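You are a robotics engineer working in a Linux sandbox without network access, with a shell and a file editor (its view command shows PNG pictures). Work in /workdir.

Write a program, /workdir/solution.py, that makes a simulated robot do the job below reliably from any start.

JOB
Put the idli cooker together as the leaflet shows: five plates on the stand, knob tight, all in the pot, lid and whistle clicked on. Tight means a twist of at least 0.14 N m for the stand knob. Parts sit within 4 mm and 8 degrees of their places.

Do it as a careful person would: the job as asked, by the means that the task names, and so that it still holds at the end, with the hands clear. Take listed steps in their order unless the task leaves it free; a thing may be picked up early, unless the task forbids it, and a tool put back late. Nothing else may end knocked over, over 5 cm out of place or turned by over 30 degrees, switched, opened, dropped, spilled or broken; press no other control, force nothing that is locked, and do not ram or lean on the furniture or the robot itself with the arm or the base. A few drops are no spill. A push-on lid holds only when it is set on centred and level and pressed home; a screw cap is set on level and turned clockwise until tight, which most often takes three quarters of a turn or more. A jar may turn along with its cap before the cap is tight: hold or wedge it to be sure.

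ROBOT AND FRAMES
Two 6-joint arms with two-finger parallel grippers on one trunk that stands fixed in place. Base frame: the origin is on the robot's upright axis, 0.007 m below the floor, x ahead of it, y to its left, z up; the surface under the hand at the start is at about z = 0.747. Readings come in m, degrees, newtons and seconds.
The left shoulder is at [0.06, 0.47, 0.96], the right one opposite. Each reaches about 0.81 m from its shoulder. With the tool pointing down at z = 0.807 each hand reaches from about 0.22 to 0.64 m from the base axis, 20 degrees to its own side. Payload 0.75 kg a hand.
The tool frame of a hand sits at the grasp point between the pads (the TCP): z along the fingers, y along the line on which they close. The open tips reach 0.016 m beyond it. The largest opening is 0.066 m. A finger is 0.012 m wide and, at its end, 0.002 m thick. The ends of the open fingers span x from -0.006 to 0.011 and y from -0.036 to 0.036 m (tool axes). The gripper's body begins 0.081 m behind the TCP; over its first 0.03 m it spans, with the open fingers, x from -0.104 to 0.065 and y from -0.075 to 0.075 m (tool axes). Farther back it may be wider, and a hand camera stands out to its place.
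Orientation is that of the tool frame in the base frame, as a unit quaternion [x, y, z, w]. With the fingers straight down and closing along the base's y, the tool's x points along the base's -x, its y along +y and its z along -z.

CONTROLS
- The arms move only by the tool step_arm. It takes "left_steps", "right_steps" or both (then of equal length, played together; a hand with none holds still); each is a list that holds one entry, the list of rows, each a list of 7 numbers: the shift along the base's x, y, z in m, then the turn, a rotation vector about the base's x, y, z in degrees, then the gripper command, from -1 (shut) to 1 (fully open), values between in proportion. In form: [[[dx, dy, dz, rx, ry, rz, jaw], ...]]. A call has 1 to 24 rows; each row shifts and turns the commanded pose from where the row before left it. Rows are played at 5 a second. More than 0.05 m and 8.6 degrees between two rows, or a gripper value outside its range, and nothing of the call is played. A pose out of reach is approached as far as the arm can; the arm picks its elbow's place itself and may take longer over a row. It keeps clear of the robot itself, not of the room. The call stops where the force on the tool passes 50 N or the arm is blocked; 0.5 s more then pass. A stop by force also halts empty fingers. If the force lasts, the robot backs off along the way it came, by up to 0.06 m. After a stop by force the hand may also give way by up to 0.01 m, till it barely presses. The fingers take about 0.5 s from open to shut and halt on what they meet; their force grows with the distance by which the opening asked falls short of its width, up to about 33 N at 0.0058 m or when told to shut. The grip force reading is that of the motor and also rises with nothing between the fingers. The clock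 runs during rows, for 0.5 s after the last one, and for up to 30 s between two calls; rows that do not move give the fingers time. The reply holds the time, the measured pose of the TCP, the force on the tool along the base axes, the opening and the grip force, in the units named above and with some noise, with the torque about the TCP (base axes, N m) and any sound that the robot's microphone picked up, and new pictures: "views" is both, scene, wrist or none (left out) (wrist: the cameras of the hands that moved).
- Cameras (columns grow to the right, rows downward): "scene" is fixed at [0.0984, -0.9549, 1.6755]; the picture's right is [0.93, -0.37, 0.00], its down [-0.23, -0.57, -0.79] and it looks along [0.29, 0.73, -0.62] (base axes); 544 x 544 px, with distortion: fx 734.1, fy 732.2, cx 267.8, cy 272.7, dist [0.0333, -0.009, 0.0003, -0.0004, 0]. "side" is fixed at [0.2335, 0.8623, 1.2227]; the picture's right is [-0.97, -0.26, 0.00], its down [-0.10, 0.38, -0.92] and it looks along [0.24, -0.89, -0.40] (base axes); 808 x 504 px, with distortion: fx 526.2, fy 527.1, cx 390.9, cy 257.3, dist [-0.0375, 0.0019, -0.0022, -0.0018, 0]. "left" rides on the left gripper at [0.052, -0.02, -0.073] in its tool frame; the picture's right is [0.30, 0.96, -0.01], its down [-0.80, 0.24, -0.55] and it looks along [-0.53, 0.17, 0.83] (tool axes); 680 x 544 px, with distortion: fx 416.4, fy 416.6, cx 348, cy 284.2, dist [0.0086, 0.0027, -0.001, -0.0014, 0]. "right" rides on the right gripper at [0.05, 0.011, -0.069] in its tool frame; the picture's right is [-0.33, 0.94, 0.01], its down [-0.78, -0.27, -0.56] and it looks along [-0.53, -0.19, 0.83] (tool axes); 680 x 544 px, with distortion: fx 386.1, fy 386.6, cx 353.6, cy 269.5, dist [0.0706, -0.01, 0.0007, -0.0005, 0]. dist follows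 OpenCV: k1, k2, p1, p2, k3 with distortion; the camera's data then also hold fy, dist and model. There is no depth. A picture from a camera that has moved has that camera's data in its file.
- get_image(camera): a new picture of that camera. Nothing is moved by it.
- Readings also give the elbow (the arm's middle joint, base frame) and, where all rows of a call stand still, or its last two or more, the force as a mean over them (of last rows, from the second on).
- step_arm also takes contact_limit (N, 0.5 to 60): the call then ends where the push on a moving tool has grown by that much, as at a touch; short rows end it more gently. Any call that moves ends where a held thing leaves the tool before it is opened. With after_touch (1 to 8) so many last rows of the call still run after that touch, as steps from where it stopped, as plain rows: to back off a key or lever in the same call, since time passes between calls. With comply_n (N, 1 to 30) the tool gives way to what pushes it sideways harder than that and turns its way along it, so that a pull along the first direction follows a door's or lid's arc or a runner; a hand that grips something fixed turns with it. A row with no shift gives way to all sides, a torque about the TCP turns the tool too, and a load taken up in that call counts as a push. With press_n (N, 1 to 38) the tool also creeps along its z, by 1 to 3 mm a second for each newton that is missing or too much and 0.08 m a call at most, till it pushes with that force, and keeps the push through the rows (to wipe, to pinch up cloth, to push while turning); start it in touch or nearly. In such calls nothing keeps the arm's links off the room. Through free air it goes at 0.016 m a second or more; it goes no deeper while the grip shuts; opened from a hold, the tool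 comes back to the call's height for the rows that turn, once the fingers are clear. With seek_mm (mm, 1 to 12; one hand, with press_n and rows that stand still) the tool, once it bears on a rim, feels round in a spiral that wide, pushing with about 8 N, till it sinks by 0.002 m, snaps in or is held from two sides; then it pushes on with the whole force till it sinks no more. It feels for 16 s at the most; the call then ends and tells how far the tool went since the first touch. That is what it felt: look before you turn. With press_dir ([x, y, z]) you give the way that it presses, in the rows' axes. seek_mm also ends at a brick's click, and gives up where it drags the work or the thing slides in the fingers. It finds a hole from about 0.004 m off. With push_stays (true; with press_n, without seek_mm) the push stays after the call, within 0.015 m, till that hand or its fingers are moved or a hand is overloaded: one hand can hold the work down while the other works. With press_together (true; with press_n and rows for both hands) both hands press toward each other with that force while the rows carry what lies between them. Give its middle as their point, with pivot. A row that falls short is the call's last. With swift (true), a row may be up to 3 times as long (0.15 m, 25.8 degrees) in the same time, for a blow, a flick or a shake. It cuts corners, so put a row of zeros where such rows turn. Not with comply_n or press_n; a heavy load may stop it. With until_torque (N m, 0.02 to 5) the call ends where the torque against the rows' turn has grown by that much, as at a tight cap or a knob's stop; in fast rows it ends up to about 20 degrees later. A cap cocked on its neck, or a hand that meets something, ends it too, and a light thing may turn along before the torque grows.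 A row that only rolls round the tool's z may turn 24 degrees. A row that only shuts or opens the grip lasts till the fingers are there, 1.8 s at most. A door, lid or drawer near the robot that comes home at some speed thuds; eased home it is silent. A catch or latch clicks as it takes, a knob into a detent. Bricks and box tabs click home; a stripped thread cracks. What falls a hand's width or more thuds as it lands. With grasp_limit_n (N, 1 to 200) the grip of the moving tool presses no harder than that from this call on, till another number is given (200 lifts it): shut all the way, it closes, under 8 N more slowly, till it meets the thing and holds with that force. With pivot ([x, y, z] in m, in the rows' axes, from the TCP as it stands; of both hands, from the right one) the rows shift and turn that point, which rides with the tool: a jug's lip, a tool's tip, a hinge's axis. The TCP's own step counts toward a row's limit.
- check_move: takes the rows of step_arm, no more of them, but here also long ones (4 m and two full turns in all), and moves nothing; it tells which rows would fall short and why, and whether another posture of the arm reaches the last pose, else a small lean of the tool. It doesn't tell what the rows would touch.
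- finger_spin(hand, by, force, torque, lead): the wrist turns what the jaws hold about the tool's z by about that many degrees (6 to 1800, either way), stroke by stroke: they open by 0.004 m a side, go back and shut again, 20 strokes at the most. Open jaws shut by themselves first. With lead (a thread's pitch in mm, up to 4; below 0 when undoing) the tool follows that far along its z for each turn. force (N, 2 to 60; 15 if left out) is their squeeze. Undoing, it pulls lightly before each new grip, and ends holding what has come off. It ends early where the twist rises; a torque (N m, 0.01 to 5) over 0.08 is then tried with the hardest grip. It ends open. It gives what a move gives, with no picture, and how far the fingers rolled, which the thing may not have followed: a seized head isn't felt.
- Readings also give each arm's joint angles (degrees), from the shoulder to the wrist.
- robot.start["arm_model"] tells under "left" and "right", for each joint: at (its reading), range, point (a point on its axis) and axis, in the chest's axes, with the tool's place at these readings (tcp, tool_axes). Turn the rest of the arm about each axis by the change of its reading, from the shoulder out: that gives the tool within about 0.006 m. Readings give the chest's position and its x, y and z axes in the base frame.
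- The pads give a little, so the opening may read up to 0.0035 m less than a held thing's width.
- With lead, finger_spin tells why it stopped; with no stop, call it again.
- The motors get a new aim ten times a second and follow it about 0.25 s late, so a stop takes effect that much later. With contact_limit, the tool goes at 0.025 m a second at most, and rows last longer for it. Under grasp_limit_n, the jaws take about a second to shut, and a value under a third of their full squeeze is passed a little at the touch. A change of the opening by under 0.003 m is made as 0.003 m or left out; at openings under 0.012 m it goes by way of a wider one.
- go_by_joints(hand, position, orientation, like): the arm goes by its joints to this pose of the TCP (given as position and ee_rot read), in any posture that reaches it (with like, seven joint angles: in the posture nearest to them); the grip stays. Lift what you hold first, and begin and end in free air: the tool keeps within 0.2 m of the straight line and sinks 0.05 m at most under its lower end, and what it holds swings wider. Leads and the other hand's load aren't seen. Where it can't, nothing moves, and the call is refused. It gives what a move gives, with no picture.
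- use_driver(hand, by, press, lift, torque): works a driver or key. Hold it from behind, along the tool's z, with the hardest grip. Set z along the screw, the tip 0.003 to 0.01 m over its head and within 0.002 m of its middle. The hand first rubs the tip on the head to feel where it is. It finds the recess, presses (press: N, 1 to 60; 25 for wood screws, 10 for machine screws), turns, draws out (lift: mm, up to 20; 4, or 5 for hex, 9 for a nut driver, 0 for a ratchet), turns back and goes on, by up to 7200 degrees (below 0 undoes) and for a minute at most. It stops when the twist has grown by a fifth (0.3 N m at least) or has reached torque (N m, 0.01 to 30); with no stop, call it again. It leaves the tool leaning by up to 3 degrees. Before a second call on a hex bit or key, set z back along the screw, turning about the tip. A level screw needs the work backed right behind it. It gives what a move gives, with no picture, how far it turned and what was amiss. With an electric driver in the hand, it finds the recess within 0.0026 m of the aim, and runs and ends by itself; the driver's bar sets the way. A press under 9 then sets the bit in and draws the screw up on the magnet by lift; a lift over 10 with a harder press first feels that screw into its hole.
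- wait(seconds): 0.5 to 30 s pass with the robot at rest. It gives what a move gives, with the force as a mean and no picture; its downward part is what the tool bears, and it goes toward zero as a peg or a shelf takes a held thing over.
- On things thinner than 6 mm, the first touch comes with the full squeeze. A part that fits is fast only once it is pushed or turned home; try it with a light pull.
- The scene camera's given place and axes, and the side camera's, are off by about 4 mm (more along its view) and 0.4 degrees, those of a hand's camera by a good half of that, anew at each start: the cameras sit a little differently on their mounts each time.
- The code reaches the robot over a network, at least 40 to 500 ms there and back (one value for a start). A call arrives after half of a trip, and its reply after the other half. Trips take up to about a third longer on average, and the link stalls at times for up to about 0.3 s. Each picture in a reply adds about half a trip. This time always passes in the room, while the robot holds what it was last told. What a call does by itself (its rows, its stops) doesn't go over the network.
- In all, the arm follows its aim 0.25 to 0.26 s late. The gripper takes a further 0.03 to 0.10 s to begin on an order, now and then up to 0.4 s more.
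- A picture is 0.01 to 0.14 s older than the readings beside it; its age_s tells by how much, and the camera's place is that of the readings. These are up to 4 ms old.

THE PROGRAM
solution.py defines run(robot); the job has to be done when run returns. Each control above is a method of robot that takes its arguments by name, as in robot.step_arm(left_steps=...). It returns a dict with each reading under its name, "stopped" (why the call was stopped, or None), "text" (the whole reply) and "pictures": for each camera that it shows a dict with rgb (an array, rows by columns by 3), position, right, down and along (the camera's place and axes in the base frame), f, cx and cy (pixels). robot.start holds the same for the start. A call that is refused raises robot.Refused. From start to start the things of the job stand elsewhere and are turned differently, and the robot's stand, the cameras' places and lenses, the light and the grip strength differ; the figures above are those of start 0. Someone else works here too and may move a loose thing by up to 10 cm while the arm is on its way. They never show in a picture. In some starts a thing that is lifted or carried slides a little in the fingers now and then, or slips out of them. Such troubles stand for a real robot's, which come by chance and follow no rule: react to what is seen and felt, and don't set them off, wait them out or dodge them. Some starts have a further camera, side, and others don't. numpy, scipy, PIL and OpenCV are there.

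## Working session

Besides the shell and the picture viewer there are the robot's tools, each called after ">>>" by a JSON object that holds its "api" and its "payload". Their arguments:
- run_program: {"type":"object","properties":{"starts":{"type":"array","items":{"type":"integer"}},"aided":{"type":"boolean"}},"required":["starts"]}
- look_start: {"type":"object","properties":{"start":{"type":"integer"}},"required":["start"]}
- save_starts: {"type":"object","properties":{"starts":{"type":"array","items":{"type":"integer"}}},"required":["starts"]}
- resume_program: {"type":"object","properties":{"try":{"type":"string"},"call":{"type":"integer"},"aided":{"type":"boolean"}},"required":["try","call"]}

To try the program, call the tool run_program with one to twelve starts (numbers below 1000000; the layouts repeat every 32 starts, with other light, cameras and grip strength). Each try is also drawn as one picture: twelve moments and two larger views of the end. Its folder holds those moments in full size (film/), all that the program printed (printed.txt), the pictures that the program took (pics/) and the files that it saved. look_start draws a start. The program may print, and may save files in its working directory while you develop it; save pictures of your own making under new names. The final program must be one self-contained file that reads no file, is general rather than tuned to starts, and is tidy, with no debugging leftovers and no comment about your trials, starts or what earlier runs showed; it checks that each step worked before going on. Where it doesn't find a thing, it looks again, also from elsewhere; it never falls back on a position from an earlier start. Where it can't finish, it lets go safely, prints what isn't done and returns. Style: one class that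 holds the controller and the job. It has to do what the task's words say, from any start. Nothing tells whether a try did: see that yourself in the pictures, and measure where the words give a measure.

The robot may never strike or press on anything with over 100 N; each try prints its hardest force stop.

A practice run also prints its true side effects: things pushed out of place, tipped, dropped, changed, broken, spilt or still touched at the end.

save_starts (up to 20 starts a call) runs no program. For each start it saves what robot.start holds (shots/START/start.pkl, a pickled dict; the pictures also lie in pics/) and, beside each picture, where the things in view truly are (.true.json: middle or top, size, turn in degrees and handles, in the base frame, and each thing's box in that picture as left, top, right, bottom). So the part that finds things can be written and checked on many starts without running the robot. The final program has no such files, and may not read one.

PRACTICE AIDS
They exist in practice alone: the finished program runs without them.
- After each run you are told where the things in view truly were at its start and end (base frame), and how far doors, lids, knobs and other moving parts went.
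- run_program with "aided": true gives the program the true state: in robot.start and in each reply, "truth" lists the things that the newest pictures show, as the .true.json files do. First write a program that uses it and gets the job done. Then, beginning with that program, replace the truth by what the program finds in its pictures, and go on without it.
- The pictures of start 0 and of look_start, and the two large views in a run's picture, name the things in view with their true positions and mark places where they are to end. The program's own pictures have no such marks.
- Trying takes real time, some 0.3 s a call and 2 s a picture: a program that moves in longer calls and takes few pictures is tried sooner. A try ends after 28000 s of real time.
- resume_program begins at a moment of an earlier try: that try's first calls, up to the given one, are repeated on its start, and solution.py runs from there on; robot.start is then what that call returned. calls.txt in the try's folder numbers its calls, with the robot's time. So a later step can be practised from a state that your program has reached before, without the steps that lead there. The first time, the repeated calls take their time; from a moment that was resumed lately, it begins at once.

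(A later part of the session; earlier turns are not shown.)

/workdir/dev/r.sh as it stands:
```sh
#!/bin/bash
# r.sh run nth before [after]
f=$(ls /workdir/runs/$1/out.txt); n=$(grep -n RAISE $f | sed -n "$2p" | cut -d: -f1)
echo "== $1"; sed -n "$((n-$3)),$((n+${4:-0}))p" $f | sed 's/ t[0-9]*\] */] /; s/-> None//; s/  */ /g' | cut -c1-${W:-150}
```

>>> {"api": "run_program", "payload": {"starts": [66,31,71,72,73,74], "aided": true}}

```text
start 66: the program ran to its end; ended at 1797 s after 994 calls; force stops 1, the hardest at 50 N; side effects: none; picture: runs/032_start66/film.png
truly, at the start (base frame, m): idli pot middle [0.573, -0.187, 0.821], turned -73.0 degrees; idli stand middle [0.429, 0.022, 0.812], turned -85.0 degrees; idli plate middle [0.359, 0.121, 0.76], turned 114.0 degrees; idli plate middle [0.294, 0.368, 0.757], turned -151.0 degrees; idli plate middle [0.524, 0.163, 0.76], turned 179.0 degrees; idli plate middle [0.494, 0.313, 0.76], turned -170.0 degrees; idli plate middle [0.565, -0.004, 0.76], turned -97.0 degrees; stand knob middle [0.323, 0.012, 0.756], turned 64.0 degrees; idli pot lid middle [0.397, -0.152, 0.77], turned 60.0 degrees; whistle middle [0.301, -0.041, 0.755], turned 135.0 degrees; green board middle [0.445, 0.044, 0.738], turned -83.0 degrees
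truly, at the end (base frame, m): idli pot middle [0.323, 0.113, 0.821], turned -44.0 degrees; idli stand middle [0.322, 0.112, 0.816], turned -67.0 degrees; idli plate middle [0.323, 0.112, 0.774], turned 137.0 degrees; idli plate middle [0.323, 0.113, 0.856], turned 15.0 degrees; idli plate middle [0.323, 0.112, 0.815], turned -104.0 degrees; idli plate middle [0.323, 0.112, 0.836], turned -45.0 degrees; idli plate middle [0.323, 0.112, 0.795], turned -164.0 degrees; stand knob middle [0.322, 0.112, 0.883], turned -176.0 degrees; idli pot lid middle [0.323, 0.113, 0.917], turned -15.0 degrees; whistle middle [0.323, 0.113, 0.941], turned 165.0 degrees; yellow sweet box right front ear middle [0.575, -0.405, 0.734], turned to -0.0 degrees (shut 90.0, open 0.0); napkin middle [0.585, 0.557, 0.747], its own corners [[0.567, 0.505, 0.733], [0.518, 0.594, 0.756], [0.533, 0.582, 0.747], [0.659, 0.5, 0.733]], 29% lying open; yellow sweet box right side middle [0.587, -0.507, 0.734], turned to 0.0 degrees (shut 90.0, open 0.0); yellow sweet box right back ear middle [0.599, -0.604, 0.734], turned to 0.0 degrees (shut 90.0, open 0.0)
truly, parts that move: yellow sweet box right front ear turns from 90 (shut) to 0 (open) degrees: -0 at the start, -0 to -0 on the way, -0 at the end; yellow sweet box right side turns from 90 (shut) to 0 (open) degrees: 0 at the start, 0 to 0 on the way, 0 at the end; yellow sweet box right back ear turns from 90 (shut) to 0 (open) degrees: 0 at the start, 0 to 0 on the way, 0 at the end; yellow sweet box inner wall turns from 90 (shut) to 0 (open) degrees: 0 at the start, 0 to 0 on the way, 0 at the end; yellow sweet box wall top turns from 90 (shut) to 0 (open) degrees: -0 at the start, -0 to -0 on the way, -0 at the end; yellow sweet box front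 wall turns from 90 (shut) to 0 (open) degrees: -0 at the start, -0 to -0 on the way, -0 at the end
Setback: there is no free way for the hand.
The idli cooker is put together.

start 31: the program ran to its end; ended at 1885 s after 1141 calls; force stops 0; side effects: none; picture: runs/032_start31/film.png
truly, at the start (base frame, m): idli pot middle [0.562, -0.246, 0.821], turned -88.0 degrees; idli stand middle [0.403, -0.085, 0.812], turned 84.0 degrees; idli plate middle [0.4, 0.072, 0.76], turned -29.0 degrees; idli plate middle [0.359, 0.294, 0.757], turned -95.0 degrees; idli plate middle [0.542, 0.082, 0.76], turned -37.0 degrees; idli plate middle [0.57, 0.224, 0.76], turned -133.0 degrees; idli plate middle [0.587, -0.071, 0.76], turned -125.0 degrees; stand knob middle [0.345, -0.181, 0.756], turned -83.0 degrees; idli pot lid middle [0.345, -0.303, 0.77], turned -91.0 degrees; whistle middle [0.277, 0.03, 0.744], turned 85.0 degrees; green board middle [0.465, -0.031, 0.739], turned -92.0 degrees
truly, at the end (base frame, m): idli pot middle [0.366, 0.139, 0.821], turned -16.0 degrees; idli stand middle [0.365, 0.14, 0.816], turned -97.0 degrees; idli plate middle [0.365, 0.14, 0.774], turned 164.0 degrees; idli plate middle [0.365, 0.14, 0.856], turned 45.0 degrees; idli plate middle [0.365, 0.14, 0.815], turned -76.0 degrees; idli plate middle [0.365, 0.14, 0.835], turned -16.0 degrees; idli plate middle [0.365, 0.139, 0.795], turned -136.0 degrees; stand knob middle [0.365, 0.14, 0.883], turned 55.0 degrees; idli pot lid middle [0.366, 0.139, 0.916], turned -76.0 degrees; whistle middle [0.366, 0.139, 0.94], turned 156.0 degrees; yellow sweet box right front ear middle [0.524, -0.495, 0.734], turned to -0.0 degrees (shut 90.0, open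 0.0); yellow sweet box right side middle [0.52, -0.597, 0.734], turned to 0.0 degrees (shut 90.0, open 0.0); yellow sweet box right back ear middle [0.516, -0.696, 0.734], turned to 0.0 degrees (shut 90.0, open 0.0); yellow sweet box wall top middle [0.639, -0.476, 0.734], turned to -0.0 degrees (shut 90.0, open 0.0); yellow sweet box inner wall middle [0.639, -0.451, 0.734], turned to 0.0 degrees (shut 90.0, open 0.0); yellow sweet box front wall middle [0.638, -0.502, 0.734], turned to -0.0 degrees (shut 90.0, open 0.0)
truly, parts that move: yellow sweet box right front ear turns from 90 (shut) to 0 (open) degrees: -0 at the start, -0 to -0 on the way, -0 at the end; yellow sweet box right side turns from 90 (shut) to 0 (open) degrees: 0 at the start, 0 to 0 on the way, 0 at the end; yellow sweet box right back ear turns from 90 (shut) to 0 (open) degrees: 0 at the start, 0 to 0 on the way, 0 at the end; yellow sweet box wall top turns from 90 (shut) to 0 (open) degrees: -0 at the start, -0 to -0 on the way, -0 at the end; yellow sweet box inner wall turns from 90 (shut) to 0 (open) degrees: 0 at the start, 0 to 0 on the way, 0 at the end; yellow sweet box front wall turns from 90 (shut) to 0 (open) degrees: -0 at the start, -0 to -0 on the way, -0 at the end
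Setback: the stand has moved.
The idli cooker is put together.

start 71: the program ran to its end; ended at 1391 s after 876 calls; force stops 0; side effects: none; picture: runs/032_start71/film.png
truly, at the start (base frame, m): idli pot middle [0.586, -0.09, 0.827], turned -104.0 degrees; idli stand middle [0.484, 0.085, 0.818], turned 178.0 degrees; idli plate middle [0.441, 0.274, 0.765], turned 86.0 degrees; idli plate middle [0.422, 0.437, 0.765], turned -64.0 degrees; idli plate middle [0.614, 0.239, 0.765], turned 5.0 degrees; idli plate middle [0.621, 0.421, 0.765], turned 157.0 degrees; idli plate middle [0.616, 0.091, 0.765], turned -76.0 degrees; stand knob middle [0.332, 0.09, 0.761], turned -134.0 degrees; idli pot lid middle [0.363, -0.054, 0.775], turned -14.0 degrees; whistle middle [0.374, 0.129, 0.761], turned 167.0 degrees; green board middle [0.509, 0.14, 0.744], turned -96.0 degrees; yellow sweet box right front ear middle [0.537, -0.327, 0.74], turned to -0.0 degrees (shut 90.0, open 0.0)
truly, at the end (base frame, m): idli pot middle [0.399, 0.144, 0.827], turned -79.0 degrees; idli stand middle [0.4, 0.145, 0.822], turned 10.0 degrees; idli plate middle [0.4, 0.145, 0.8], turned 161.0 degrees; idli plate middle [0.399, 0.145, 0.862], turned -18.0 degrees; idli plate middle [0.4, 0.145, 0.821], turned -139.0 degrees; idli plate middle [0.399, 0.145, 0.841], turned -79.0 degrees; idli plate middle [0.4, 0.145, 0.78], turned 102.0 degrees; stand knob middle [0.4, 0.145, 0.889], turned -13.0 degrees; idli pot lid middle [0.399, 0.144, 0.922], turned 16.0 degrees; whistle middle [0.399, 0.144, 0.946], turned -178.0 degrees; yellow sweet box right back ear middle [0.517, -0.526, 0.74], turned to 0.0 degrees (shut 90.0, open 0.0); yellow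 sweet box right side middle [0.526, -0.428, 0.74], turned to 0.0 degrees (shut 90.0, open 0.0); yellow sweet box right front ear middle [0.537, -0.327, 0.74], turned to -0.0 degrees (shut 90.0, open 0.0); yellow sweet box right lid wing middle [0.516, -0.624, 0.74], turned to 0.0 degrees (shut 90.0, open 0.0); yellow sweet box back wall middle [0.63, -0.538, 0.74], turned to -0.0 degrees (shut 90.0, open 0.0); yellow sweet box middle [0.64, -0.439, 0.74], turned 174.0 degrees
truly, parts that move: yellow sweet box right front ear turns from 90 (shut) to 0 (open) degrees: -0 at the start, -0 to -0 on the way, -0 at the end; yellow sweet box right side turns from 90 (shut) to 0 (open) degrees: 0 at the start, 0 to 0 on the way, 0 at the end; yellow sweet box inner wall turns from 90 (shut) to 0 (open) degrees: 0 at the start, 0 to 0 on the way, 0 at the end; yellow sweet box wall top turns from 90 (shut) to 0 (open) degrees: -0 at the start, -0 to -0 on the way, -0 at the end; yellow sweet box right back ear turns from 90 (shut) to 0 (open) degrees: 0 at the start, 0 to 0 on the way, 0 at the end; yellow sweet box right lid wing turns from 90 (shut) to 0 (open) degrees: 0 at the start, 0 to 0 on the way, 0 at the end; yellow sweet box back wall turns from 90 (shut) to 0 (open) degrees: -0 at the start, -0 to -0 on the way, -0 at the end; yellow sweet box front wall turns from 90 (shut) to 0 (open) degrees: -0 at the start, -0 to -0 on the way, -0 at the end
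The idli cooker is put together.

start 72: the program ran to its end; ended at 1648 s after 960 calls; force stops 0; side effects: none; picture: runs/032_start72/film.png
truly, at the start (base frame, m): idli pot middle [0.545, -0.043, 0.831], turned -97.0 degrees; idli stand middle [0.402, 0.066, 0.822], turned -99.0 degrees; idli plate middle [0.325, 0.248, 0.769], turned 27.0 degrees; idli plate middle [0.28, 0.433, 0.769], turned -163.0 degrees; idli plate middle [0.514, 0.266, 0.769], turned 156.0 degrees; idli plate middle [0.465, 0.454, 0.769], turned -161.0 degrees; idli plate middle [0.546, 0.121, 0.769], turned -105.0 degrees; stand knob middle [0.286, 0.136, 0.765], turned 179.0 degrees; idli pot lid middle [0.383, -0.093, 0.779], turned -2.0 degrees; whistle middle [0.285, 0.075, 0.764], turned 28.0 degrees; green board middle [0.432, 0.162, 0.748], turned -83.0 degrees; yellow sweet box right front ear middle [0.563, -0.287, 0.744], turned to -0.0 degrees (shut 90.0, open 0.0); mango sweet middle [0.711, -0.049, 0.799], turned 99.0 degrees; mango sweet middle [0.714, -0.113, 0.787], turned 96.0 degrees
truly, at the end (base frame, m): idli pot middle [0.315, 0.132, 0.831], turned -70.0 degrees; idli stand middle [0.315, 0.132, 0.826], turned 53.0 degrees; idli plate middle [0.315, 0.132, 0.846], turned 111.0 degrees; idli plate middle [0.315, 0.132, 0.866], turned 171.0 degrees; idli plate middle [0.315, 0.133, 0.825], turned 52.0 degrees; idli plate middle [0.316, 0.132, 0.784], turned -71.0 degrees; idli plate middle [0.315, 0.132, 0.804], turned -9.0 degrees; stand knob middle [0.315, 0.132, 0.894], turned -71.0 degrees; idli pot lid middle [0.315, 0.132, 0.927], turned -2.0 degrees; whistle middle [0.315, 0.132, 0.952], turned 17.0 degrees; yellow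 sweet box right side middle [0.575, -0.388, 0.744], turned to 0.0 degrees (shut 90.0, open 0.0); yellow sweet box right back ear middle [0.587, -0.486, 0.744], turned to 0.0 degrees (shut 90.0, open 0.0); yellow sweet box right front ear middle [0.563, -0.287, 0.744], turned to -0.0 degrees (shut 90.0, open 0.0); yellow sweet box right lid wing middle [0.609, -0.582, 0.744], turned to 0.0 degrees (shut 90.0, open 0.0); napkin middle [0.569, 0.675, 0.757], its own corners [[0.552, 0.623, 0.743], [0.503, 0.712, 0.765], [0.517, 0.7, 0.756], [0.643, 0.619, 0.743]], 29% lying open; green board middle [0.432, 0.162, 0.748], turned -83.0 degrees
truly, parts that move: yellow sweet box right front ear turns from 90 (shut) to 0 (open) degrees: -0 at the start, -0 to -0 on the way, -0 at the end; yellow sweet box right side turns from 90 (shut) to 0 (open) degrees: 0 at the start, 0 to 0 on the way, 0 at the end; yellow sweet box right back ear turns from 90 (shut) to 0 (open) degrees: 0 at the start, 0 to 0 on the way, 0 at the end; yellow sweet box right lid wing turns from 90 (shut) to 0 (open) degrees: 0 at the start, 0 to 0 on the way, 0 at the end; yellow sweet box inner wall turns from 90 (shut) to 0 (open) degrees: 0 at the start, 0 to 0 on the way, 0 at the end; yellow sweet box wall top turns from 90 (shut) to 0 (open) degrees: -0 at the start, -0 to -0 on the way, -0 at the end; yellow sweet box front wall turns from 90 (shut) to 0 (open) degrees: -0 at the start, -0 to -0 on the way, -0 at the end
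Setback: the stand slipped out of the fingers.
Setback: the whistle has moved.
The idli cooker is put together.

start 73: the program ran to its end; ended at 1681 s after 945 calls; force stops 0; side effects: none; picture: runs/032_start73/film.png
truly, at the start (base frame, m): idli pot middle [0.529, -0.241, 0.824], turned 70.0 degrees; idli stand middle [0.424, -0.021, 0.815], turned 164.0 degrees; idli plate middle [0.373, 0.111, 0.765], turned 92.0 degrees; idli plate middle [0.358, 0.374, 0.757], turned -60.0 degrees; idli plate middle [0.52, 0.175, 0.765], turned -86.0 degrees; idli plate middle [0.566, 0.308, 0.765], turned -91.0 degrees; idli plate middle [0.561, -0.005, 0.764], turned -139.0 degrees; stand knob middle [0.292, 0.027, 0.761], turned -77.0 degrees; idli pot lid middle [0.312, -0.241, 0.774], turned 150.0 degrees; whistle middle [0.357, 0.234, 0.76], turned 84.0 degrees; green board middle [0.456, 0.03, 0.743], turned -93.0 degrees
truly, at the end (base frame, m): idli pot middle [0.349, 0.111, 0.824], turned 75.0 degrees; idli stand middle [0.348, 0.11, 0.819], turned -12.0 degrees; idli plate middle [0.347, 0.11, 0.838], turned -101.0 degrees; idli plate middle [0.347, 0.11, 0.858], turned -45.0 degrees; idli plate middle [0.348, 0.11, 0.779], turned 79.0 degrees; idli plate middle [0.347, 0.11, 0.818], turned -142.0 degrees; idli plate middle [0.348, 0.11, 0.799], turned 144.0 degrees; stand knob middle [0.348, 0.11, 0.884], turned -42.0 degrees; idli pot lid middle [0.349, 0.111, 0.917], turned 162.0 degrees; whistle middle [0.349, 0.111, 0.941], turned 155.0 degrees; yellow sweet box right front ear middle [0.505, -0.435, 0.739], turned to -0.0 degrees (shut 90.0, open 0.0); yellow sweet box right side middle [0.499, -0.537, 0.739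], turned to 0.0 degrees (shut 90.0, open 0.0); yellow sweet box right back ear middle [0.493, -0.635, 0.739], turned to 0.0 degrees (shut 90.0, open 0.0); yellow sweet box front wall middle [0.618, -0.444, 0.739], turned to -0.0 degrees (shut 90.0, open 0.0); yellow sweet box wall top middle [0.62, -0.419, 0.739], turned to -0.0 degrees (shut 90.0, open 0.0); yellow sweet box middle [0.612, -0.544, 0.739], turned 177.0 degrees
truly, parts that move: yellow sweet box right front ear turns from 90 (shut) to 0 (open) degrees: -0 at the start, -0 to -0 on the way, -0 at the end; yellow sweet box right side turns from 90 (shut) to 0 (open) degrees: 0 at the start, 0 to 0 on the way, 0 at the end; yellow sweet box right back ear turns from 90 (shut) to 0 (open) degrees: 0 at the start, 0 to 0 on the way, 0 at the end; yellow sweet box front wall turns from 90 (shut) to 0 (open) degrees: -0 at the start, -0 to -0 on the way, -0 at the end; yellow sweet box wall top turns from 90 (shut) to 0 (open) degrees: -0 at the start, -0 to -0 on the way, -0 at the end; yellow sweet box inner wall turns from 90 (shut) to 0 (open) degrees: 0 at the start, 0 to 0 on the way, 0 at the end
Setback: the plate slipped out of the fingers.
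Setback: the pot has moved.
Setback: the stand has moved.
Setback: the lid slipped out of the fingers.
Setback: the lid slipped out of the fingers.
The idli cooker is put together.

start 74: the program ran to its end; ended at 1935 s after 990 calls; force stops 0; side effects: none; picture: runs/032_start74/film.png
truly, at the start (base frame, m): idli pot middle [0.525, -0.098, 0.829], turned -104.0 degrees; idli stand middle [0.371, 0.088, 0.82], turned -54.0 degrees; idli plate middle [0.368, 0.219, 0.768], turned 99.0 degrees; idli plate middle [0.314, 0.464, 0.762], turned -70.0 degrees; idli plate middle [0.506, 0.265, 0.768], turned 176.0 degrees; idli plate middle [0.519, 0.416, 0.768], turned 6.0 degrees; idli plate middle [0.557, 0.075, 0.768], turned -111.0 degrees; stand knob middle [0.281, 0.125, 0.764], turned 25.0 degrees; idli pot lid middle [0.341, -0.117, 0.778], turned 46.0 degrees; whistle middle [0.267, 0.046, 0.764], turned 74.0 degrees; green board middle [0.431, 0.129, 0.747], turned -89.0 degrees
truly, at the end (base frame, m): idli pot middle [0.358, 0.137, 0.829], turned -88.0 degrees; idli stand middle [0.357, 0.137, 0.824], turned -52.0 degrees; idli plate middle [0.357, 0.137, 0.783], turned 92.0 degrees; idli plate middle [0.357, 0.137, 0.863], turned -27.0 degrees; idli plate middle [0.357, 0.138, 0.823], turned -147.0 degrees; idli plate middle [0.357, 0.137, 0.843], turned -87.0 degrees; idli plate middle [0.357, 0.137, 0.803], turned 153.0 degrees; stand knob middle [0.357, 0.137, 0.889], turned -126.0 degrees; idli pot lid middle [0.358, 0.137, 0.922], turned 61.0 degrees; whistle middle [0.268, 0.046, 0.764], turned 74.0 degrees; yellow sweet box right side middle [0.513, -0.434, 0.743], turned to 0.0 degrees (shut 90.0,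 open 0.0); yellow sweet box right back ear middle [0.514, -0.532, 0.743], turned to 0.0 degrees (shut 90.0, open 0.0); yellow sweet box right front ear middle [0.512, -0.332, 0.743], turned to -0.0 degrees (shut 90.0, open 0.0); yellow sweet box right lid wing middle [0.525, -0.63, 0.743], turned to 0.0 degrees (shut 90.0, open 0.0); yellow sweet box middle [0.627, -0.432, 0.743], turned -179.0 degrees; yellow sweet box back wall middle [0.628, -0.532, 0.743], turned to -0.0 degrees (shut 90.0, open 0.0)
truly, parts that move: yellow sweet box right side turns from 90 (shut) to 0 (open) degrees: 0 at the start, 0 to 0 on the way, 0 at the end; yellow sweet box right back ear turns from 90 (shut) to 0 (open) degrees: 0 at the start, 0 to 0 on the way, 0 at the end; yellow sweet box right front ear turns from 90 (shut) to 0 (open) degrees: -0 at the start, -0 to -0 on the way, -0 at the end; yellow sweet box right lid wing turns from 90 (shut) to 0 (open) degrees: 0 at the start, 0 to 0 on the way, 0 at the end; yellow sweet box back wall turns from 90 (shut) to 0 (open) degrees: -0 at the start, -0 to -0 on the way, -0 at the end; yellow sweet box inner wall turns from 90 (shut) to 0 (open) degrees: 0 at the start, 0 to 0 on the way, 0 at the end; yellow sweet box wall top turns from 90 (shut) to 0 (open) degrees: -0 at the start, -0 to -0 on the way, -0 at the end; yellow sweet box front wall turns from 90 (shut) to 0 (open) degrees: -0 at the start, -0 to -0 on the way, -0 at the end
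Setback: the whistle is in the fingers' way.
Setback: the whistle is in the fingers' way.
Setback: the whistle is in the fingers' way.
Setback: the whistle is in the fingers' way.
Setback: the whistle is in the fingers' way.
Setback: the whistle is in the fingers' way.
Setback: the whistle is in the fingers' way.
Setback: the whistle is in the fingers' way.
Setback: the whistle is in the fingers' way.
Not done: whistle clicked on.
```

```bash
cd /workdir/dev && python3 ev.py 032 2>&1 | tail -40 && ./r.sh 032_start74 1 25 5
```

```text
032_start31 t1885 st1.4/4 kn120.6 lid0.0/143.2 wh0.0/39.2 stag[60, 60, 60, 61] top61 tilt0.0 tw2 0.38 R1 
032_start66 t1796 st1.4/4 kn120.8 lid0.0/143.2 wh0.0/38.0 stag[59, 60, 59, 60] top59 tilt0.0 tw6 0.27 R1 
032_start71 t1390 st1.4/4 kn120.6 lid0.0/143.2 wh0.0/39.2 stag[59, 60, 60, 61] top61 tilt0.0 tw3 0.32 R0 
032_start72 t1648 st0.0/4 kn121.0 lid0.0/143.3 wh0.0/38.7 stag[62, 61, 59, 60] top61 tilt0.0 tw2 0.38 R2 
032_start73 t1680 st1.4/4 kn120.8 lid0.0/144.0 wh0.0/38.3 stag[65, 74, 41, 56] top60 tilt0.0 tw3 0.32 R5 
032_start74 t1934 st1.0/4 kn121.0 lid0.0/144.0 wh128.0/-144.0 stag[61, 60, 60, 60] top61 tilt0.0 tw2 0.38 R9 
== 032_start74
[792] ease left at <357.4 137.4 939.2 y-45 t30.7> F4.4 T-0.05 w24.1
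[796] sight view796 pot -> True <359.1 136.7 752.3 y93 t0.0>
[796] press_home lid
[797] travel left <361.2 134.6 973.8 y-45 t0.0> 
[804] settle left <361.2 134.6 966.8 y-45 t0.0> at <361.2 134.2 967.9 y-45 t0.1> F4.2 T-0.05 w14.4
[814] lower left <361.2 134.6 945.8 y-45 t0.0> 0.002 -> True at <361.7 134.1 950.5 y-45 t0.3> F15.7 T0.00 w14.4
[815] !! heard : snap
[815] press left 36 at <361.5 134.0 949.9 y-45 t0.3> F21.6 T0.10 w14.4
[816] ease left at <361.5 134.0 950.0 y-45 t0.4> F10.3 T0.02 w14.4
[818] ease left at <361.2 134.1 976.6 y-45 t0.4> F-3.0 T-0.01 w65.9
[818] ease right at <338.9 -461.5 1060.7 y-0 t0.3> F-5.7 T-0.03 w65.9
[818] review 
[819] travel left <209.5 72.5 981.5 y-64 t0.0> 
[820] click_on whistle lid 0.05 0.038 lid
[820] fetch whistle lid (0.038)
[820] plan_fit whistle lid (0.038) arr(24,) [0.0, 0.1745, 0.3491] -> (inf None None) 
[820] shift whistle
[820] plan_shift whistle None -> (2.988 <-2.6 0.7 21.1 y-15 t30.0> <290.0 -40.0 752.3 y-30 t0.0> left) 
[820] take left whistle <-2.6 0.7 21.1 y-15 t30.0>
[820] grasp left whistle <-2.6 0.7 21.1 y-15 t30.0>
[821] travel left <265.6 45.2 823.4 y-15 t30.0> 
[822] sight view822 whistle -> True <268.9 45.1 752.3 y-0 t0.0>
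[825] settle left <266.4 45.8 801.4 y-15 t30.0> 0.0015 at <265.3 46.5 802.9 y-15 t29.8> F5.2 T0.23 w40.0
[826] !! left hand out of reach, approached as far as the arm can : row 1 (row 1: the arm would meet the robot's body; short by 0.005 m and 1.0 degree
[826] lower left <266.4 45.8 774.4 y-15 t30.0> 0.0035 -> True at <265.3 46.5 802.9 y-15 t29.8> F5.6 T0.20 w40.0
[826] RAISE grasp left whistle <-2.6 0.7 21.1 y-15 t30.0> : the whistle is in the fingers' way
[827] ease left at <267.2 46.7 802.7 y-15 t30.0> F4.7 T0.08 w40.0
[828] ease right at <338.9 -461.5 1060.8 y-0 t0.3> F-4.8 T-0.07 w65.9
[828] search whistle
[830] travel left <253.0 97.4 953.9 y-114 t0.0> 
[832] sight view832 whistle -> True <269.2 45.5 752.3 y0 t0.0>
```

```bash
cd /workdir/src && wc -l *.py && grep -n "    def \|^def \|^class " p4_ctl.py p5_job.py
```

```text
   96 p0_head.py
  206 p1_geo.py
  324 p2_vis.py
   58 p3_cal.py
  689 p4_ctl.py
  497 p5_job.py
 1870 total
p4_ctl.py:3:class IdliCooker:
p4_ctl.py:6:    def __init__(self, robot):
p4_ctl.py:26:    def call(self, control, **arguments):
p4_ctl.py:31:    def read(self, reply):
p4_ctl.py:41:    def tool(self, arm):
p4_ctl.py:45:    def view_of(self, arm, reply):
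p4_ctl.py:65:    def placed(self, view):
p4_ctl.py:70:    def look(self, arm):
p4_ctl.py:76:    def play(self, arm, aims, **options):
p4_ctl.py:91:    def follow(self, arm, path, speed, **options):
p4_ctl.py:116:    def trace(self, arm, poses, speed, **options):
p4_ctl.py:120:    def straight(self, arm, goal, speed=0.08, **options):
p4_ctl.py:123:    def nudge(self, arm, step):
p4_ctl.py:127:    def settle(self, arm, goal, within=0.7 * MM):
p4_ctl.py:141:    def lower(self, arm, goal, step=2.5 * MM):
p4_ctl.py:162:    def bear(self, arm, force):
p4_ctl.py:166:    def press(self, arm, force):
p4_ctl.py:176:    def ease(self, arm):
p4_ctl.py:183:    def roll(self, arm, angle, step, **options):
p4_ctl.py:189:    def set_opening(self, arm, opening):
p4_ctl.py:195:    def check_hold(self, arm):
p4_ctl.py:201:    def astray(self, thing, how="has gone astray"):
p4_ctl.py:209:    def move(self, thing, pose):
p4_ctl.py:215:    def family(self, thing):
p4_ctl.py:219:    def weight(self, thing):
p4_ctl.py:222:    def heavy(self, thing):
p4_ctl.py:225:    def others(self, *things):
p4_ctl.py:229:    def cylinders(self, things):
p4_ctl.py:239:    def skin(self, thing):
p4_ctl.py:248:    def inset(self, xy):
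p4_ctl.py:256:    def floor(self, xy):
p4_ctl.py:259:    def standing(self, pose):
p4_ctl.py:263:    def room(self, poses, points, things):
p4_ctl.py:274:    def crossings(self, arm, start, end, load):
p4_ctl.py:283:    def route(self, arm, start, goal, load=None, grip=None):
p4_ctl.py:318:    def travel(self, arm, goal):
p4_ctl.py:335:    def overtaxed(self, arm):
p4_ctl.py:343:    def park(self, arm):
p4_ctl.py:348:    def make_way(self, arm):
p4_ctl.py:352:    def grips(self, thing, tilts=TILTS):
p4_ctl.py:367:    def effort(self, arm, tools, load=None):
p4_ctl.py:378:    def grip_costs(self, arm, thing, pose, grips, opening, base=None):
p4_ctl.py:386:    def unease(self, thing, spots, without=None):
p4_ctl.py:396:    def in_lane(self, thing, spots):
p4_ctl.py:402:    def plan_lane(self):
p4_ctl.py:410:    def board_spots(self, margin):
p4_ctl.py:413:    def free_spots(self, thing):
p4_ctl.py:421:    def plan_drop(self, arm, thing, grips, taking, away=None):
p4_ctl.py:452:    def best_drop(self, thing, plans):
p4_ctl.py:461:    def plan_shift(self, thing, away):
p4_ctl.py:473:    def in_the_way(self, thing):
p4_ctl.py:475:        def open_to_hand(without):
p4_ctl.py:481:    def plan_fit(self, thing, base, heights, turns, tilts):
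p4_ctl.py:498:    def viewpoint(self, arm, target, distance, turn, tilt, lowest):
p4_ctl.py:514:    def behind_pot(self, eye, point):
p4_ctl.py:521:    def look_at(self, arm, target, distance, turn=0.0, tilt=0.0, lowest=0.2):
p4_ctl.py:531:    def face(self, thing):
p4_ctl.py:537:    def face_point(self, thing):
p4_ctl.py:541:    def vacant(self, thing, pose):
p4_ctl.py:549:    def spot(self, view, thing, face=None):
p4_ctl.py:567:    def sight(self, view, thing, face=None):
p4_ctl.py:587:    def search(self, thing):
p4_ctl.py:600:    def review(self):
p4_ctl.py:602:        def shows(view, thing):
p4_ctl.py:615:    def locate(self, arm, thing):
p4_ctl.py:626:    def study(self, view):
p4_ctl.py:628:        def note(thing, fit, noise):
p4_ctl.py:634:        def adjust():
p4_ctl.py:657:    def survey(self):
p4_ctl.py:659:        def study(arm, xy, *how, **options):
p4_ctl.py:663:        def nearest(arm, things):
p5_job.py:4:    def grasp(self, arm, thing, grip):
p5_job.py:33:    def take(self, arm, thing, grip):
p5_job.py:47:    def check_grip(self, arm):
p5_job.py:64:    def let_go(self, arm, rise=HOVER):
p5_job.py:73:    def put_down(self, arm, pose):
p5_job.py:89:    def shift(self, thing, away=None):
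p5_job.py:99:    def bring(self, thing, bearable=4 * MM):
p5_job.py:105:    def fetch(self, thing, base, heights, turns=TURNS, tilts=(0,)):
p5_job.py:114:    def take_upright(self, thing):
p5_job.py:119:    def over(self, base, height, turn):
p5_job.py:123:    def height_on(self, base):
p5_job.py:127:    def aim(self, base, face=None):
p5_job.py:134:    def line_up(self, base, top, turn, face=None):
p5_job.py:141:    def attach(self, part, base, seat):
p5_job.py:146:    def detach(self, part):
p5_job.py:150:    def unload(self, arm):
p5_job.py:164:    def recover(self):
p5_job.py:185:    def make_room(self):
p5_job.py:195:    def plan_plate(self, plate, turns):
p5_job.py:200:    def loose_plates(self):
p5_job.py:203:        def urgency(plate):
p5_job.py:212:    def next_plate(self):
p5_job.py:229:    def thread_plate(self, count):
p5_job.py:255:    def threaded(self, plate):
p5_job.py:269:    def screwing_pose(self):
p5_job.py:275:    def start_knob(self):
p5_job.py:298:    def begin_stroke(self, force):
p5_job.py:310:    def end_stroke(self):
p5_job.py:321:    def tighten_knob(self):
p5_job.py:349:    def twist_tight(self, force, idle):
p5_job.py:361:    def screw_knob(self):
p5_job.py:367:    def bring_pot(self):
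p5_job.py:383:    def fill_pot(self):
p5_job.py:423:    def click_on(self, part, base, top, seat, face):
p5_job.py:451:    def leave_on(self, base, seat):
p5_job.py:457:    def press_home(self, part):
p5_job.py:474:    def persist(self, *actions):
p5_job.py:485:    def work(self):
```

```bash
cd /workdir/src && cat p0_head.py p1_geo.py
```

```text
"""Puts the idli cooker together: five plates on the stand, knob tight, all in the pot,
lid and whistle clicked on."""
from functools import partial
from itertools import product
from types import SimpleNamespace as Record

import cv2
import numpy as np
from numpy.linalg import inv, norm
from scipy.ndimage import gaussian_filter, maximum_filter
from scipy.spatial import cKDTree
from scipy.spatial.transform import Rotation

MM, DEG = 1e-3, np.pi / 180

# The robot
JOINTS = [0, 1, 3, 4, 5, 6]
LINK_MASSES = np.array([0, 0.8, 0.32, 0.41, 0.12, 0.65])
FRICTION = np.array([0.17, 0.5, 0.31, 0.12, 0.25, 0.15]) * DEG    # how far a moving joint trails
LOAD_FRICTION = np.array([0, 0.1, 0.03, 0, 0, 0]) * DEG           # and how much more for each N m
GIVE = np.array([0.2, 0.2, 0.1, 0.45, 0.45, 0]) * DEG             # how far it gives for each N m
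WEAK_SHOULDER, STRONG_SHOULDER = 10.0, 12.0                       # the N m that a shoulder can raise
FRICTION_PUSH = 5.0                                               # what friction adds to the force reading
FAULT_SPREAD = np.r_[
    np.array([3, 2, 3.5]) * MM, np.array([.25, .25, .25]) * DEG,  # camera on its bracket
    np.array([4, 4, 3]) * MM, np.array([.25, .25, .25]) * DEG,    # shoulder on the trunk
    np.array([.5, .5, .5, 1.2, 2.2, 2.2]) * DEG,                  # joints' zeros
    np.full(12, .15) * DEG,                                       # once-a-turn errors
    np.array([.01, .03, .06, .15, .15, .01]) * DEG]               # give per N m
SIGHTING_NOISE = np.r_[np.full(3, 0.15 * MM), np.full(3, 0.06 * DEG)]
SPOT_NOISE, EDGE_NOISE = 0.2, 1.1                                 # pixels
FULL_OPENING = 66 * MM
TOOL_DOWN = np.diag([-1.0, 1.0, -1.0])
PAD = 10.5 * MM                                                   # how far beyond the TCP things are gripped
FINGERTIP = np.array([3, 0, 16]) * MM
TURNS = np.arange(-180, 180, 15) * DEG
TILTS = np.array([0, 10, 20, 30, 37, 44, 50]) * DEG
HOVER, LIFT = 50 * MM, 28 * MM
HAND_BOXES = np.array([                                           # x, y and z ranges in the tool frame
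    [[-42, 28], [-70, 70], [-115, -83]], [[-42, 28], [-40, 40], [-235, -115]],
    [[-118, -42], [-26, 26], [-145, -93]], [[28, 64], [-32, 32], [-98, -72]]]) * MM

# The parts at their nominal size, each with its origin in the middle of its foot
FACE, HUB_TOP = 10.5 * MM, 30.3 * MM
HOLES = np.array([[r * MM * np.cos(a * DEG), r * MM * np.sin(a * DEG), FACE]
                  for a, row in ((120, (32.7, 41.8, 50.9)), (240, (32.7, 41.8, 50.9)), (0, (32.7, 50.9)))
                  for r in row] + [[0, 0, HUB_TOP - 1.35 * MM]])
CREASES = np.array([(0, 0, 62.3), (-36.4, 0, 25), (18.2, 31.5, 25), (18.2, -31.5, 25)])     # wall and cups: x, y, radius
HOLE_SIZES = np.r_[np.full(8, 1.1), 2.2] * MM
LEANS = np.arange(-15, 16, 5) * DEG
FIRST_SEAT, PLATE_STEP, KNOB_SEAT, ROD_TOP = 11 * MM, 20.05 * MM, 121.3 * MM, 133 * MM      # on the stand
PALM_CLEAR = 23 * MM                                              # any lower, and the rod would meet the palm
POT_FLOOR, LID_SEAT, RIM, RIM_RADIUS = 4 * MM, 142 * MM, 151 * MM, 71.4 * MM                # on the pot
WHISTLE_SEAT, PIN_TOP = 38 * MM, 50 * MM                                                    # on the lid
WEIGHTS = {"plate": 0.9, "stand": 1.0, "knob": 0.1, "whistle": 0.2, "lid": 2.5, "pot": 6.5}     # N
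BULK = {                                                          # cylinders: x, y, radius, foot, top (mm)
    "plate": [(0, 0, 64.5, 8, 15), (0, 0, 50, 0, 8), (0, 0, 8, 10, 30.3)],
    "stand": [(0, 0, 50.5, 0, 4), (0, 0, 9, 0, 21), (0, 0, 3.5, 0, 133)],
    "knob": [(0, 0, 13.5, 0, 22)],
    "whistle": [(0, 0, 9, 0, 21)],
    "lid": [(0, 0, 77, 0, 14), (0, 0, 50, 0, 21), (0, 0, 12.5, 20, 38), (0, 0, 4, 20, 50)],
    "pot": [(0, 0, 72.5, 0, 151)] + [(x, y, 15, 118, 131) for x in (-84, 84) for y in (-13, 13)]}
OUTLINES = {                                                      # tone, its change outward, circles (radius, height)
    "plate": [("steel", 0, [(64.0, 9.5), (64.7, 14.8)])] + [("steel", 0, [(r, 10.5, x, y)]) for x, y, r in CREASES],
    "stand": [("steel", -1, [(50.8, 2.6)])],
    "knob": [("light", 1, [(8.5, -0.6), (12.95, 11.3), (12.85, 20.7)])],
    "whistle": [("red", -1, [(8.9, 0), (9, 16.5), (5.55, 20.7)])],
    "lid": [("steel", 1, [(62.1, 10.9)]), ("steel", -1, [(76.5, 8.3)]), ("light", 1, [(12.05, 21.2), (12.2, 37.4)])],
    "pot": [("steel", 1, [(70.1, 150.1)]), ("steel", -1, [(72.7, 149.9)])]}
LEAST_SHARE = {"plate": 0.5, "stand": 0.68, "knob": 0.6, "whistle": 0.55, "lid": 0.45, "pot": 0.42}
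LOOSENESS = {"plate": (10, 3, 2), "stand": (10, 0.3, 0.05), "knob": (10, 0.05, 0.02),       # see spread_of
             "whistle": (10, 0.05, 0.02), "lid": (10, 2, 1), "pot": (10, 0.5, 0.03)}
LEANING = (10, 6, 5)
PLAY = {"plate": (2, 4, 0.7, 0.2), "lid": (3, 4, 2, 0.3),                                   # in the fingers
        "knob": (0.002, 3, 0.002), "whistle": (0.002, 3, 0.002)}
GRIPS = {                                                         # height, offset along the tool's x, opening, width
    "plate": (23, 3, 38, 16.5), "stand": (116, 2, 34, 6), "knob": (12, 0, 46, 25.3),
    "whistle": (9.5, 3, 40, 17), "lid": (29, 2, 46, 23.5), "pot": (130, 3, 34, 3.2)}
PRESSING = {"lid": (38, 14), "whistle": (21, 0)}                  # height of the top, opening
WORKING_REACH = {"plate": 0.54, "stand": 0.53, "knob": 0.555, "whistle": 0.58, "lid": 0.61, "pot": 0.45}
SPACINGS = {                                                      # from a part's middle to others', for room to work
    "plate": {"stand": 0.14, "pot": 0.18},
    "stand": {"plate": 0.135, "whistle": 0.085, "knob": 0.105, "lid": 0.147, "pot": 0.175, "lane": 0.175},
    "knob": {"stand": 0.135, "pot": 0.16},
    "whistle": {"stand": 0.085, "pot": 0.16, "lane": 0.13},
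    "lid": {"pot": 0.17},
    "pot": {"stand": 0.17, "whistle": 0.125, "lid": 0.165}}
STAGGER = 60 * DEG                                                # each plate against the one below
TOP_TURN = 150 * DEG                                              # the top plate against the pot's handles
TIGHT = 0.14                                                      # N m
STROKE = 158 * DEG                                                # the wrist's roll to either side

# The part of the counter that is searched
CELL = 2 * MM
GROUND = np.moveaxis(np.mgrid[0.14:0.78:CELL, -0.56:0.8:CELL], 0, 2)
BOARD_THICKNESS = 11.5 * MM


# ---------------------------------------------------------------- geometry

def rot(vec):
    """Rotation matrices of rotation vectors (radians)."""
    vec = np.asarray(vec, float)
    return Rotation.from_rotvec(vec.reshape(-1, 3)).as_matrix().reshape(vec.shape[:-1] + (3, 3))


def rotvec(mat):
    return Rotation.from_matrix(mat).as_rotvec()


def frame(pos=(0, 0, 0), mat=np.eye(3)):
    """4 x 4 poses from positions and rotation matrices."""
    pos, mat = np.asarray(pos, float), np.asarray(mat, float)
    out = np.zeros(np.broadcast_shapes(pos.shape[:-1], mat.shape[:-2]) + (4, 4))
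    out[..., :3, :3], out[..., :3, 3], out[..., 3, 3] = mat, pos, 1
    return out


def upright(pos, yaw=0.0):
    return frame(pos, rot(np.asarray(yaw)[..., None] * [0, 0, 1]))


def apply(pose, points):
    """Points given in the frame of a pose, or of each of several poses, in the outer frame."""
    origin = pose[:3, 3] if pose.ndim == 2 else pose[..., None, :3, 3]
    return np.asarray(points, float) @ np.swapaxes(pose[..., :3, :3], -1, -2) + origin


def nudged(pose, step):
    """The pose shifted by step[:3] and turned in place by step[3:]."""
    step = np.asarray(step, float)
    return frame(pose[..., :3, 3] + step[..., :3], rot(step[..., 3:]) @ pose[..., :3, :3])


def raised(pose, height):
    return frame([0, 0, height]) @ pose


def gap(a, b):
    """The step that takes pose b to pose a."""
    turn = rotvec(a[..., :3, :3] @ np.swapaxes(b[..., :3, :3], -1, -2))
    return np.concatenate([a[..., :3, 3] - b[..., :3, 3], turn], -1)


def wrap(angle, period=2 * np.pi):
    return (angle + period / 2) % period - period / 2


def yaw_of(pose):
    return np.arctan2(pose[1, 0] - pose[0, 1], pose[0, 0] + pose[1, 1])


def tilt_of(pose):
    return np.arccos(np.clip(pose[2, 2], -1, 1))


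def apart(a, b):
    """Level distance between two poses."""
    return norm(a[:2, 3] - b[:2, 3])


def spread_of(level, height, tilt, pinch=1.0):
    """How far a round thing's pose may be off, from millimetres and degrees; less across fingers that pinch it."""
    return np.array([level * MM, pinch * level * MM, height * MM, pinch * tilt * DEG, tilt * DEG, 0.1 * DEG])


def circle(radius, height, count):
    a = np.arange(count) * 2 * np.pi / count
    return np.c_[radius * np.cos(a), radius * np.sin(a), np.full(count, height)]


# -------------------------------------------------------------- kinematics

def read_arm(start, hand):
    """The arm's chain in the base frame."""
    model = start["arm_model"][hand]
    chest = frame(start["chest position"], np.array(start["chest axes"]).T)
    axes = np.array(model["axis"])[JOINTS] @ chest[:3, :3].T
    tool = frame(model["tcp"], rot(rotvec(np.array(model["tool_axes"]).T)))
    points = apply(chest, np.array(model["point"])[JOINTS])
    return Record(name=hand, at=np.radians(model["at"])[JOINTS], points=points,
                  limits=np.radians(model["range"])[JOINTS], shoulder=points[1],
                  axes=axes / norm(axes, axis=1)[:, None], tool=chest @ tool)


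def chain(arm, q):
    """Tool poses, and each joint's point and axis, for joint angles q."""
    q = np.asarray(q, float)
    turns = rot((q - arm.at)[..., None] * arm.axes)
    links = frame(arm.points - (turns @ arm.points[..., None])[..., 0], turns)
    for i in range(1, 6):
        links[..., i, :, :] = links[..., i - 1, :, :] @ links[..., i, :, :]
    points = (links[..., :3, :3] @ arm.points[..., None])[..., 0] + links[..., :3, 3]
    axes = (links[..., :3, :3] @ arm.axes[..., None])[..., 0]
    return links[..., 5, :, :] @ arm.tool, points, axes


def jacobian(arm, q):
    tool, points, axes = chain(arm, q)
    return np.vstack([np.cross(axes, tool[:3, 3] - points).T, axes.T])


def gravity_torques(arm, q):
    """Rough torques of the links' own weight on the joints."""
    tool, points, axes = chain(arm, q)
    ends = np.concatenate([points[..., 1:, :], tool[..., None, :3, 3]], -2)
    weights = 9.81 * LINK_MASSES
    beyond = np.triu(np.ones((6, 6))) * weights
    moments = beyond @ ((points + ends) / 2) - beyond.sum(1)[:, None] * points
    return (axes * np.cross(moments, [0, 0, -1])).sum(-1)


def sag(arm, q):
    return GIVE * gravity_torques(arm, q)


def friction(arm, q):
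    return FRICTION + LOAD_FRICTION * abs(gravity_torques(arm, q))


def strain(arm, q, load):
    """By how much the load in these postures is more than the shoulder can raise."""
    reach = norm(chain(arm, q)[0][..., :2, 3] - arm.shoulder[:2], axis=-1)
    return gravity_torques(arm, q)[..., 1] + load * reach - arm.strength


def shoulder_lag(arm, q, load):
    """How far the shoulder stays below a path of postures with the load: once strained, it only sinks."""
    strained = np.maximum.accumulate(strain(arm, q, load) > 0)
    return np.where(strained, np.maximum.accumulate(q[:, 1] * strained) - q[:, 1], 0)


def true_tool(arm, q, faults):
    """Where the tool truly is at readings q, given the arm's faults (see FAULT_SPREAD)."""
    angles = (q + faults[..., 12:18] + faults[..., 18:24] * np.sin(q)
              + faults[..., 24:30] * np.cos(q) + faults[..., 30:36] * gravity_torques(arm, q))
    seat = nudged(frame(arm.shoulder), faults[..., 6:12]) @ frame(-arm.shoulder)
    return seat @ chain(arm, angles)[0]


def solve_joints(arm, tool):
    """Joint angles (elbow up, wrist bent down) for tool poses; stretched where too far."""
    side = arm.axes[0, 2]
    upper = norm(arm.points[2] - arm.points[1])
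    fore = norm(arm.points[4] - arm.points[2])
    wrist = tool[..., :3, 3] - norm(arm.tool[:3, 3] - arm.points[4]) * tool[..., :3, 2] - arm.shoulder
    heading = np.arctan2(wrist[..., 1], wrist[..., 0])
    span = norm(wrist, axis=-1)
    rise = np.arcsin(wrist[..., 2] / span)
    at_shoulder = np.arccos(np.clip((upper**2 + span**2 - fore**2) / (2 * upper * span), -1, 1))
    bend = np.arccos(np.clip((span**2 - upper**2 - fore**2) / (2 * upper * fore), -1, 1))
    pitch = bend - rise - at_shoulder
    forearm = rot(heading[..., None] * [0, 0, 1]) @ rot(pitch[..., None] * [0, 1, 0])
    m = np.swapaxes(forearm, -1, -2) @ tool[..., :3, :3]
    crank = np.arccos((arm.points[2] - arm.points[1])[2] / upper) - arm.at[1]
    q = np.stack([side * heading, np.pi / 2 - rise - at_shoulder - crank, bend + crank,
                  side * np.arctan2(m[..., 1, 2], -m[..., 2, 2]), np.arccos(np.clip(m[..., 0, 2], -1, 1)),
                  side * np.arctan2(m[..., 0, 1], -m[..., 0, 0])], -1)
    return q


def joints_for(arm, tool):
    """The readings at which the tool truly stands at these poses."""
    q = solve_joints(arm, tool)
    for _ in range(3):
        q = solve_joints(arm, chain(arm, q)[0] @ inv(true_tool(arm, q, arm.faults)) @ tool)
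    return q


def leeway(arm, q):
    """How far postures are from a joint's limit, a straight elbow or a straight wrist."""
    limits = np.minimum(q - arm.limits[:, 0], arm.limits[:, 1] - q).min(-1) - 5 * DEG
    return np.minimum.reduce([limits, q[..., 2] - 27 * DEG, q[..., 4] - 14 * DEG, 100 * DEG - abs(q[..., 3])])


def hand_axes(heading, tilt):
    """Fingers down, leaning by tilt toward the heading, and closing across it."""
    heading, tilt = np.asarray(heading)[..., None], np.asarray(tilt)[..., None]
    return rot(heading * [0, 0, 1]) @ rot(tilt * [0, -1, 0]) @ TOOL_DOWN


def finger_corners(opening, side):
    """Cross-sections of a finger from its tip up, in the tool frame."""
    sections = [(16, -2.5, 9.5, 3), (4, -8, 13, 8), (-10, -14, 18, 14), (-28, -22, 24, 22),
                (-45, -28, 29, 30), (-65, -24, 24, 34)]
    return np.array([[x * MM, side * (opening / 2 + y * MM), z * MM]
                     for z, low, high, thick in sections for x in (low, (low + high) / 2, high) for y in (0, thick)])


def hand_points(opening):
    """Points that fill the fingers and the hand, in the tool frame."""
    boxes = [list(product(*(np.linspace(a, b, 2 + int((b - a) / 0.028)) for a, b in box))) for box in HAND_BOXES]
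    return np.vstack([finger_corners(opening, -1), finger_corners(opening, 1), *boxes])


def glide(start, end, extra_turn=0.0, spacing=0.01):
    """Poses along a straight line that turn about the vertical and blend their lean."""
    turn = yaw_of(end @ inv(start)) + extra_turn
    lean = rotvec((rot([0, 0, turn]) @ start[:3, :3]).T @ end[:3, :3])
    shift = end[:3, 3] - start[:3, 3]
    t = np.linspace(0, 1, 2 + int(max(norm(shift), 0.15 * (abs(turn) + norm(lean))) / spacing))[:, None]
    return frame(start[:3, 3] + t * shift, rot(t * [0, 0, turn]) @ start[:3, :3] @ rot(t * lean))
```

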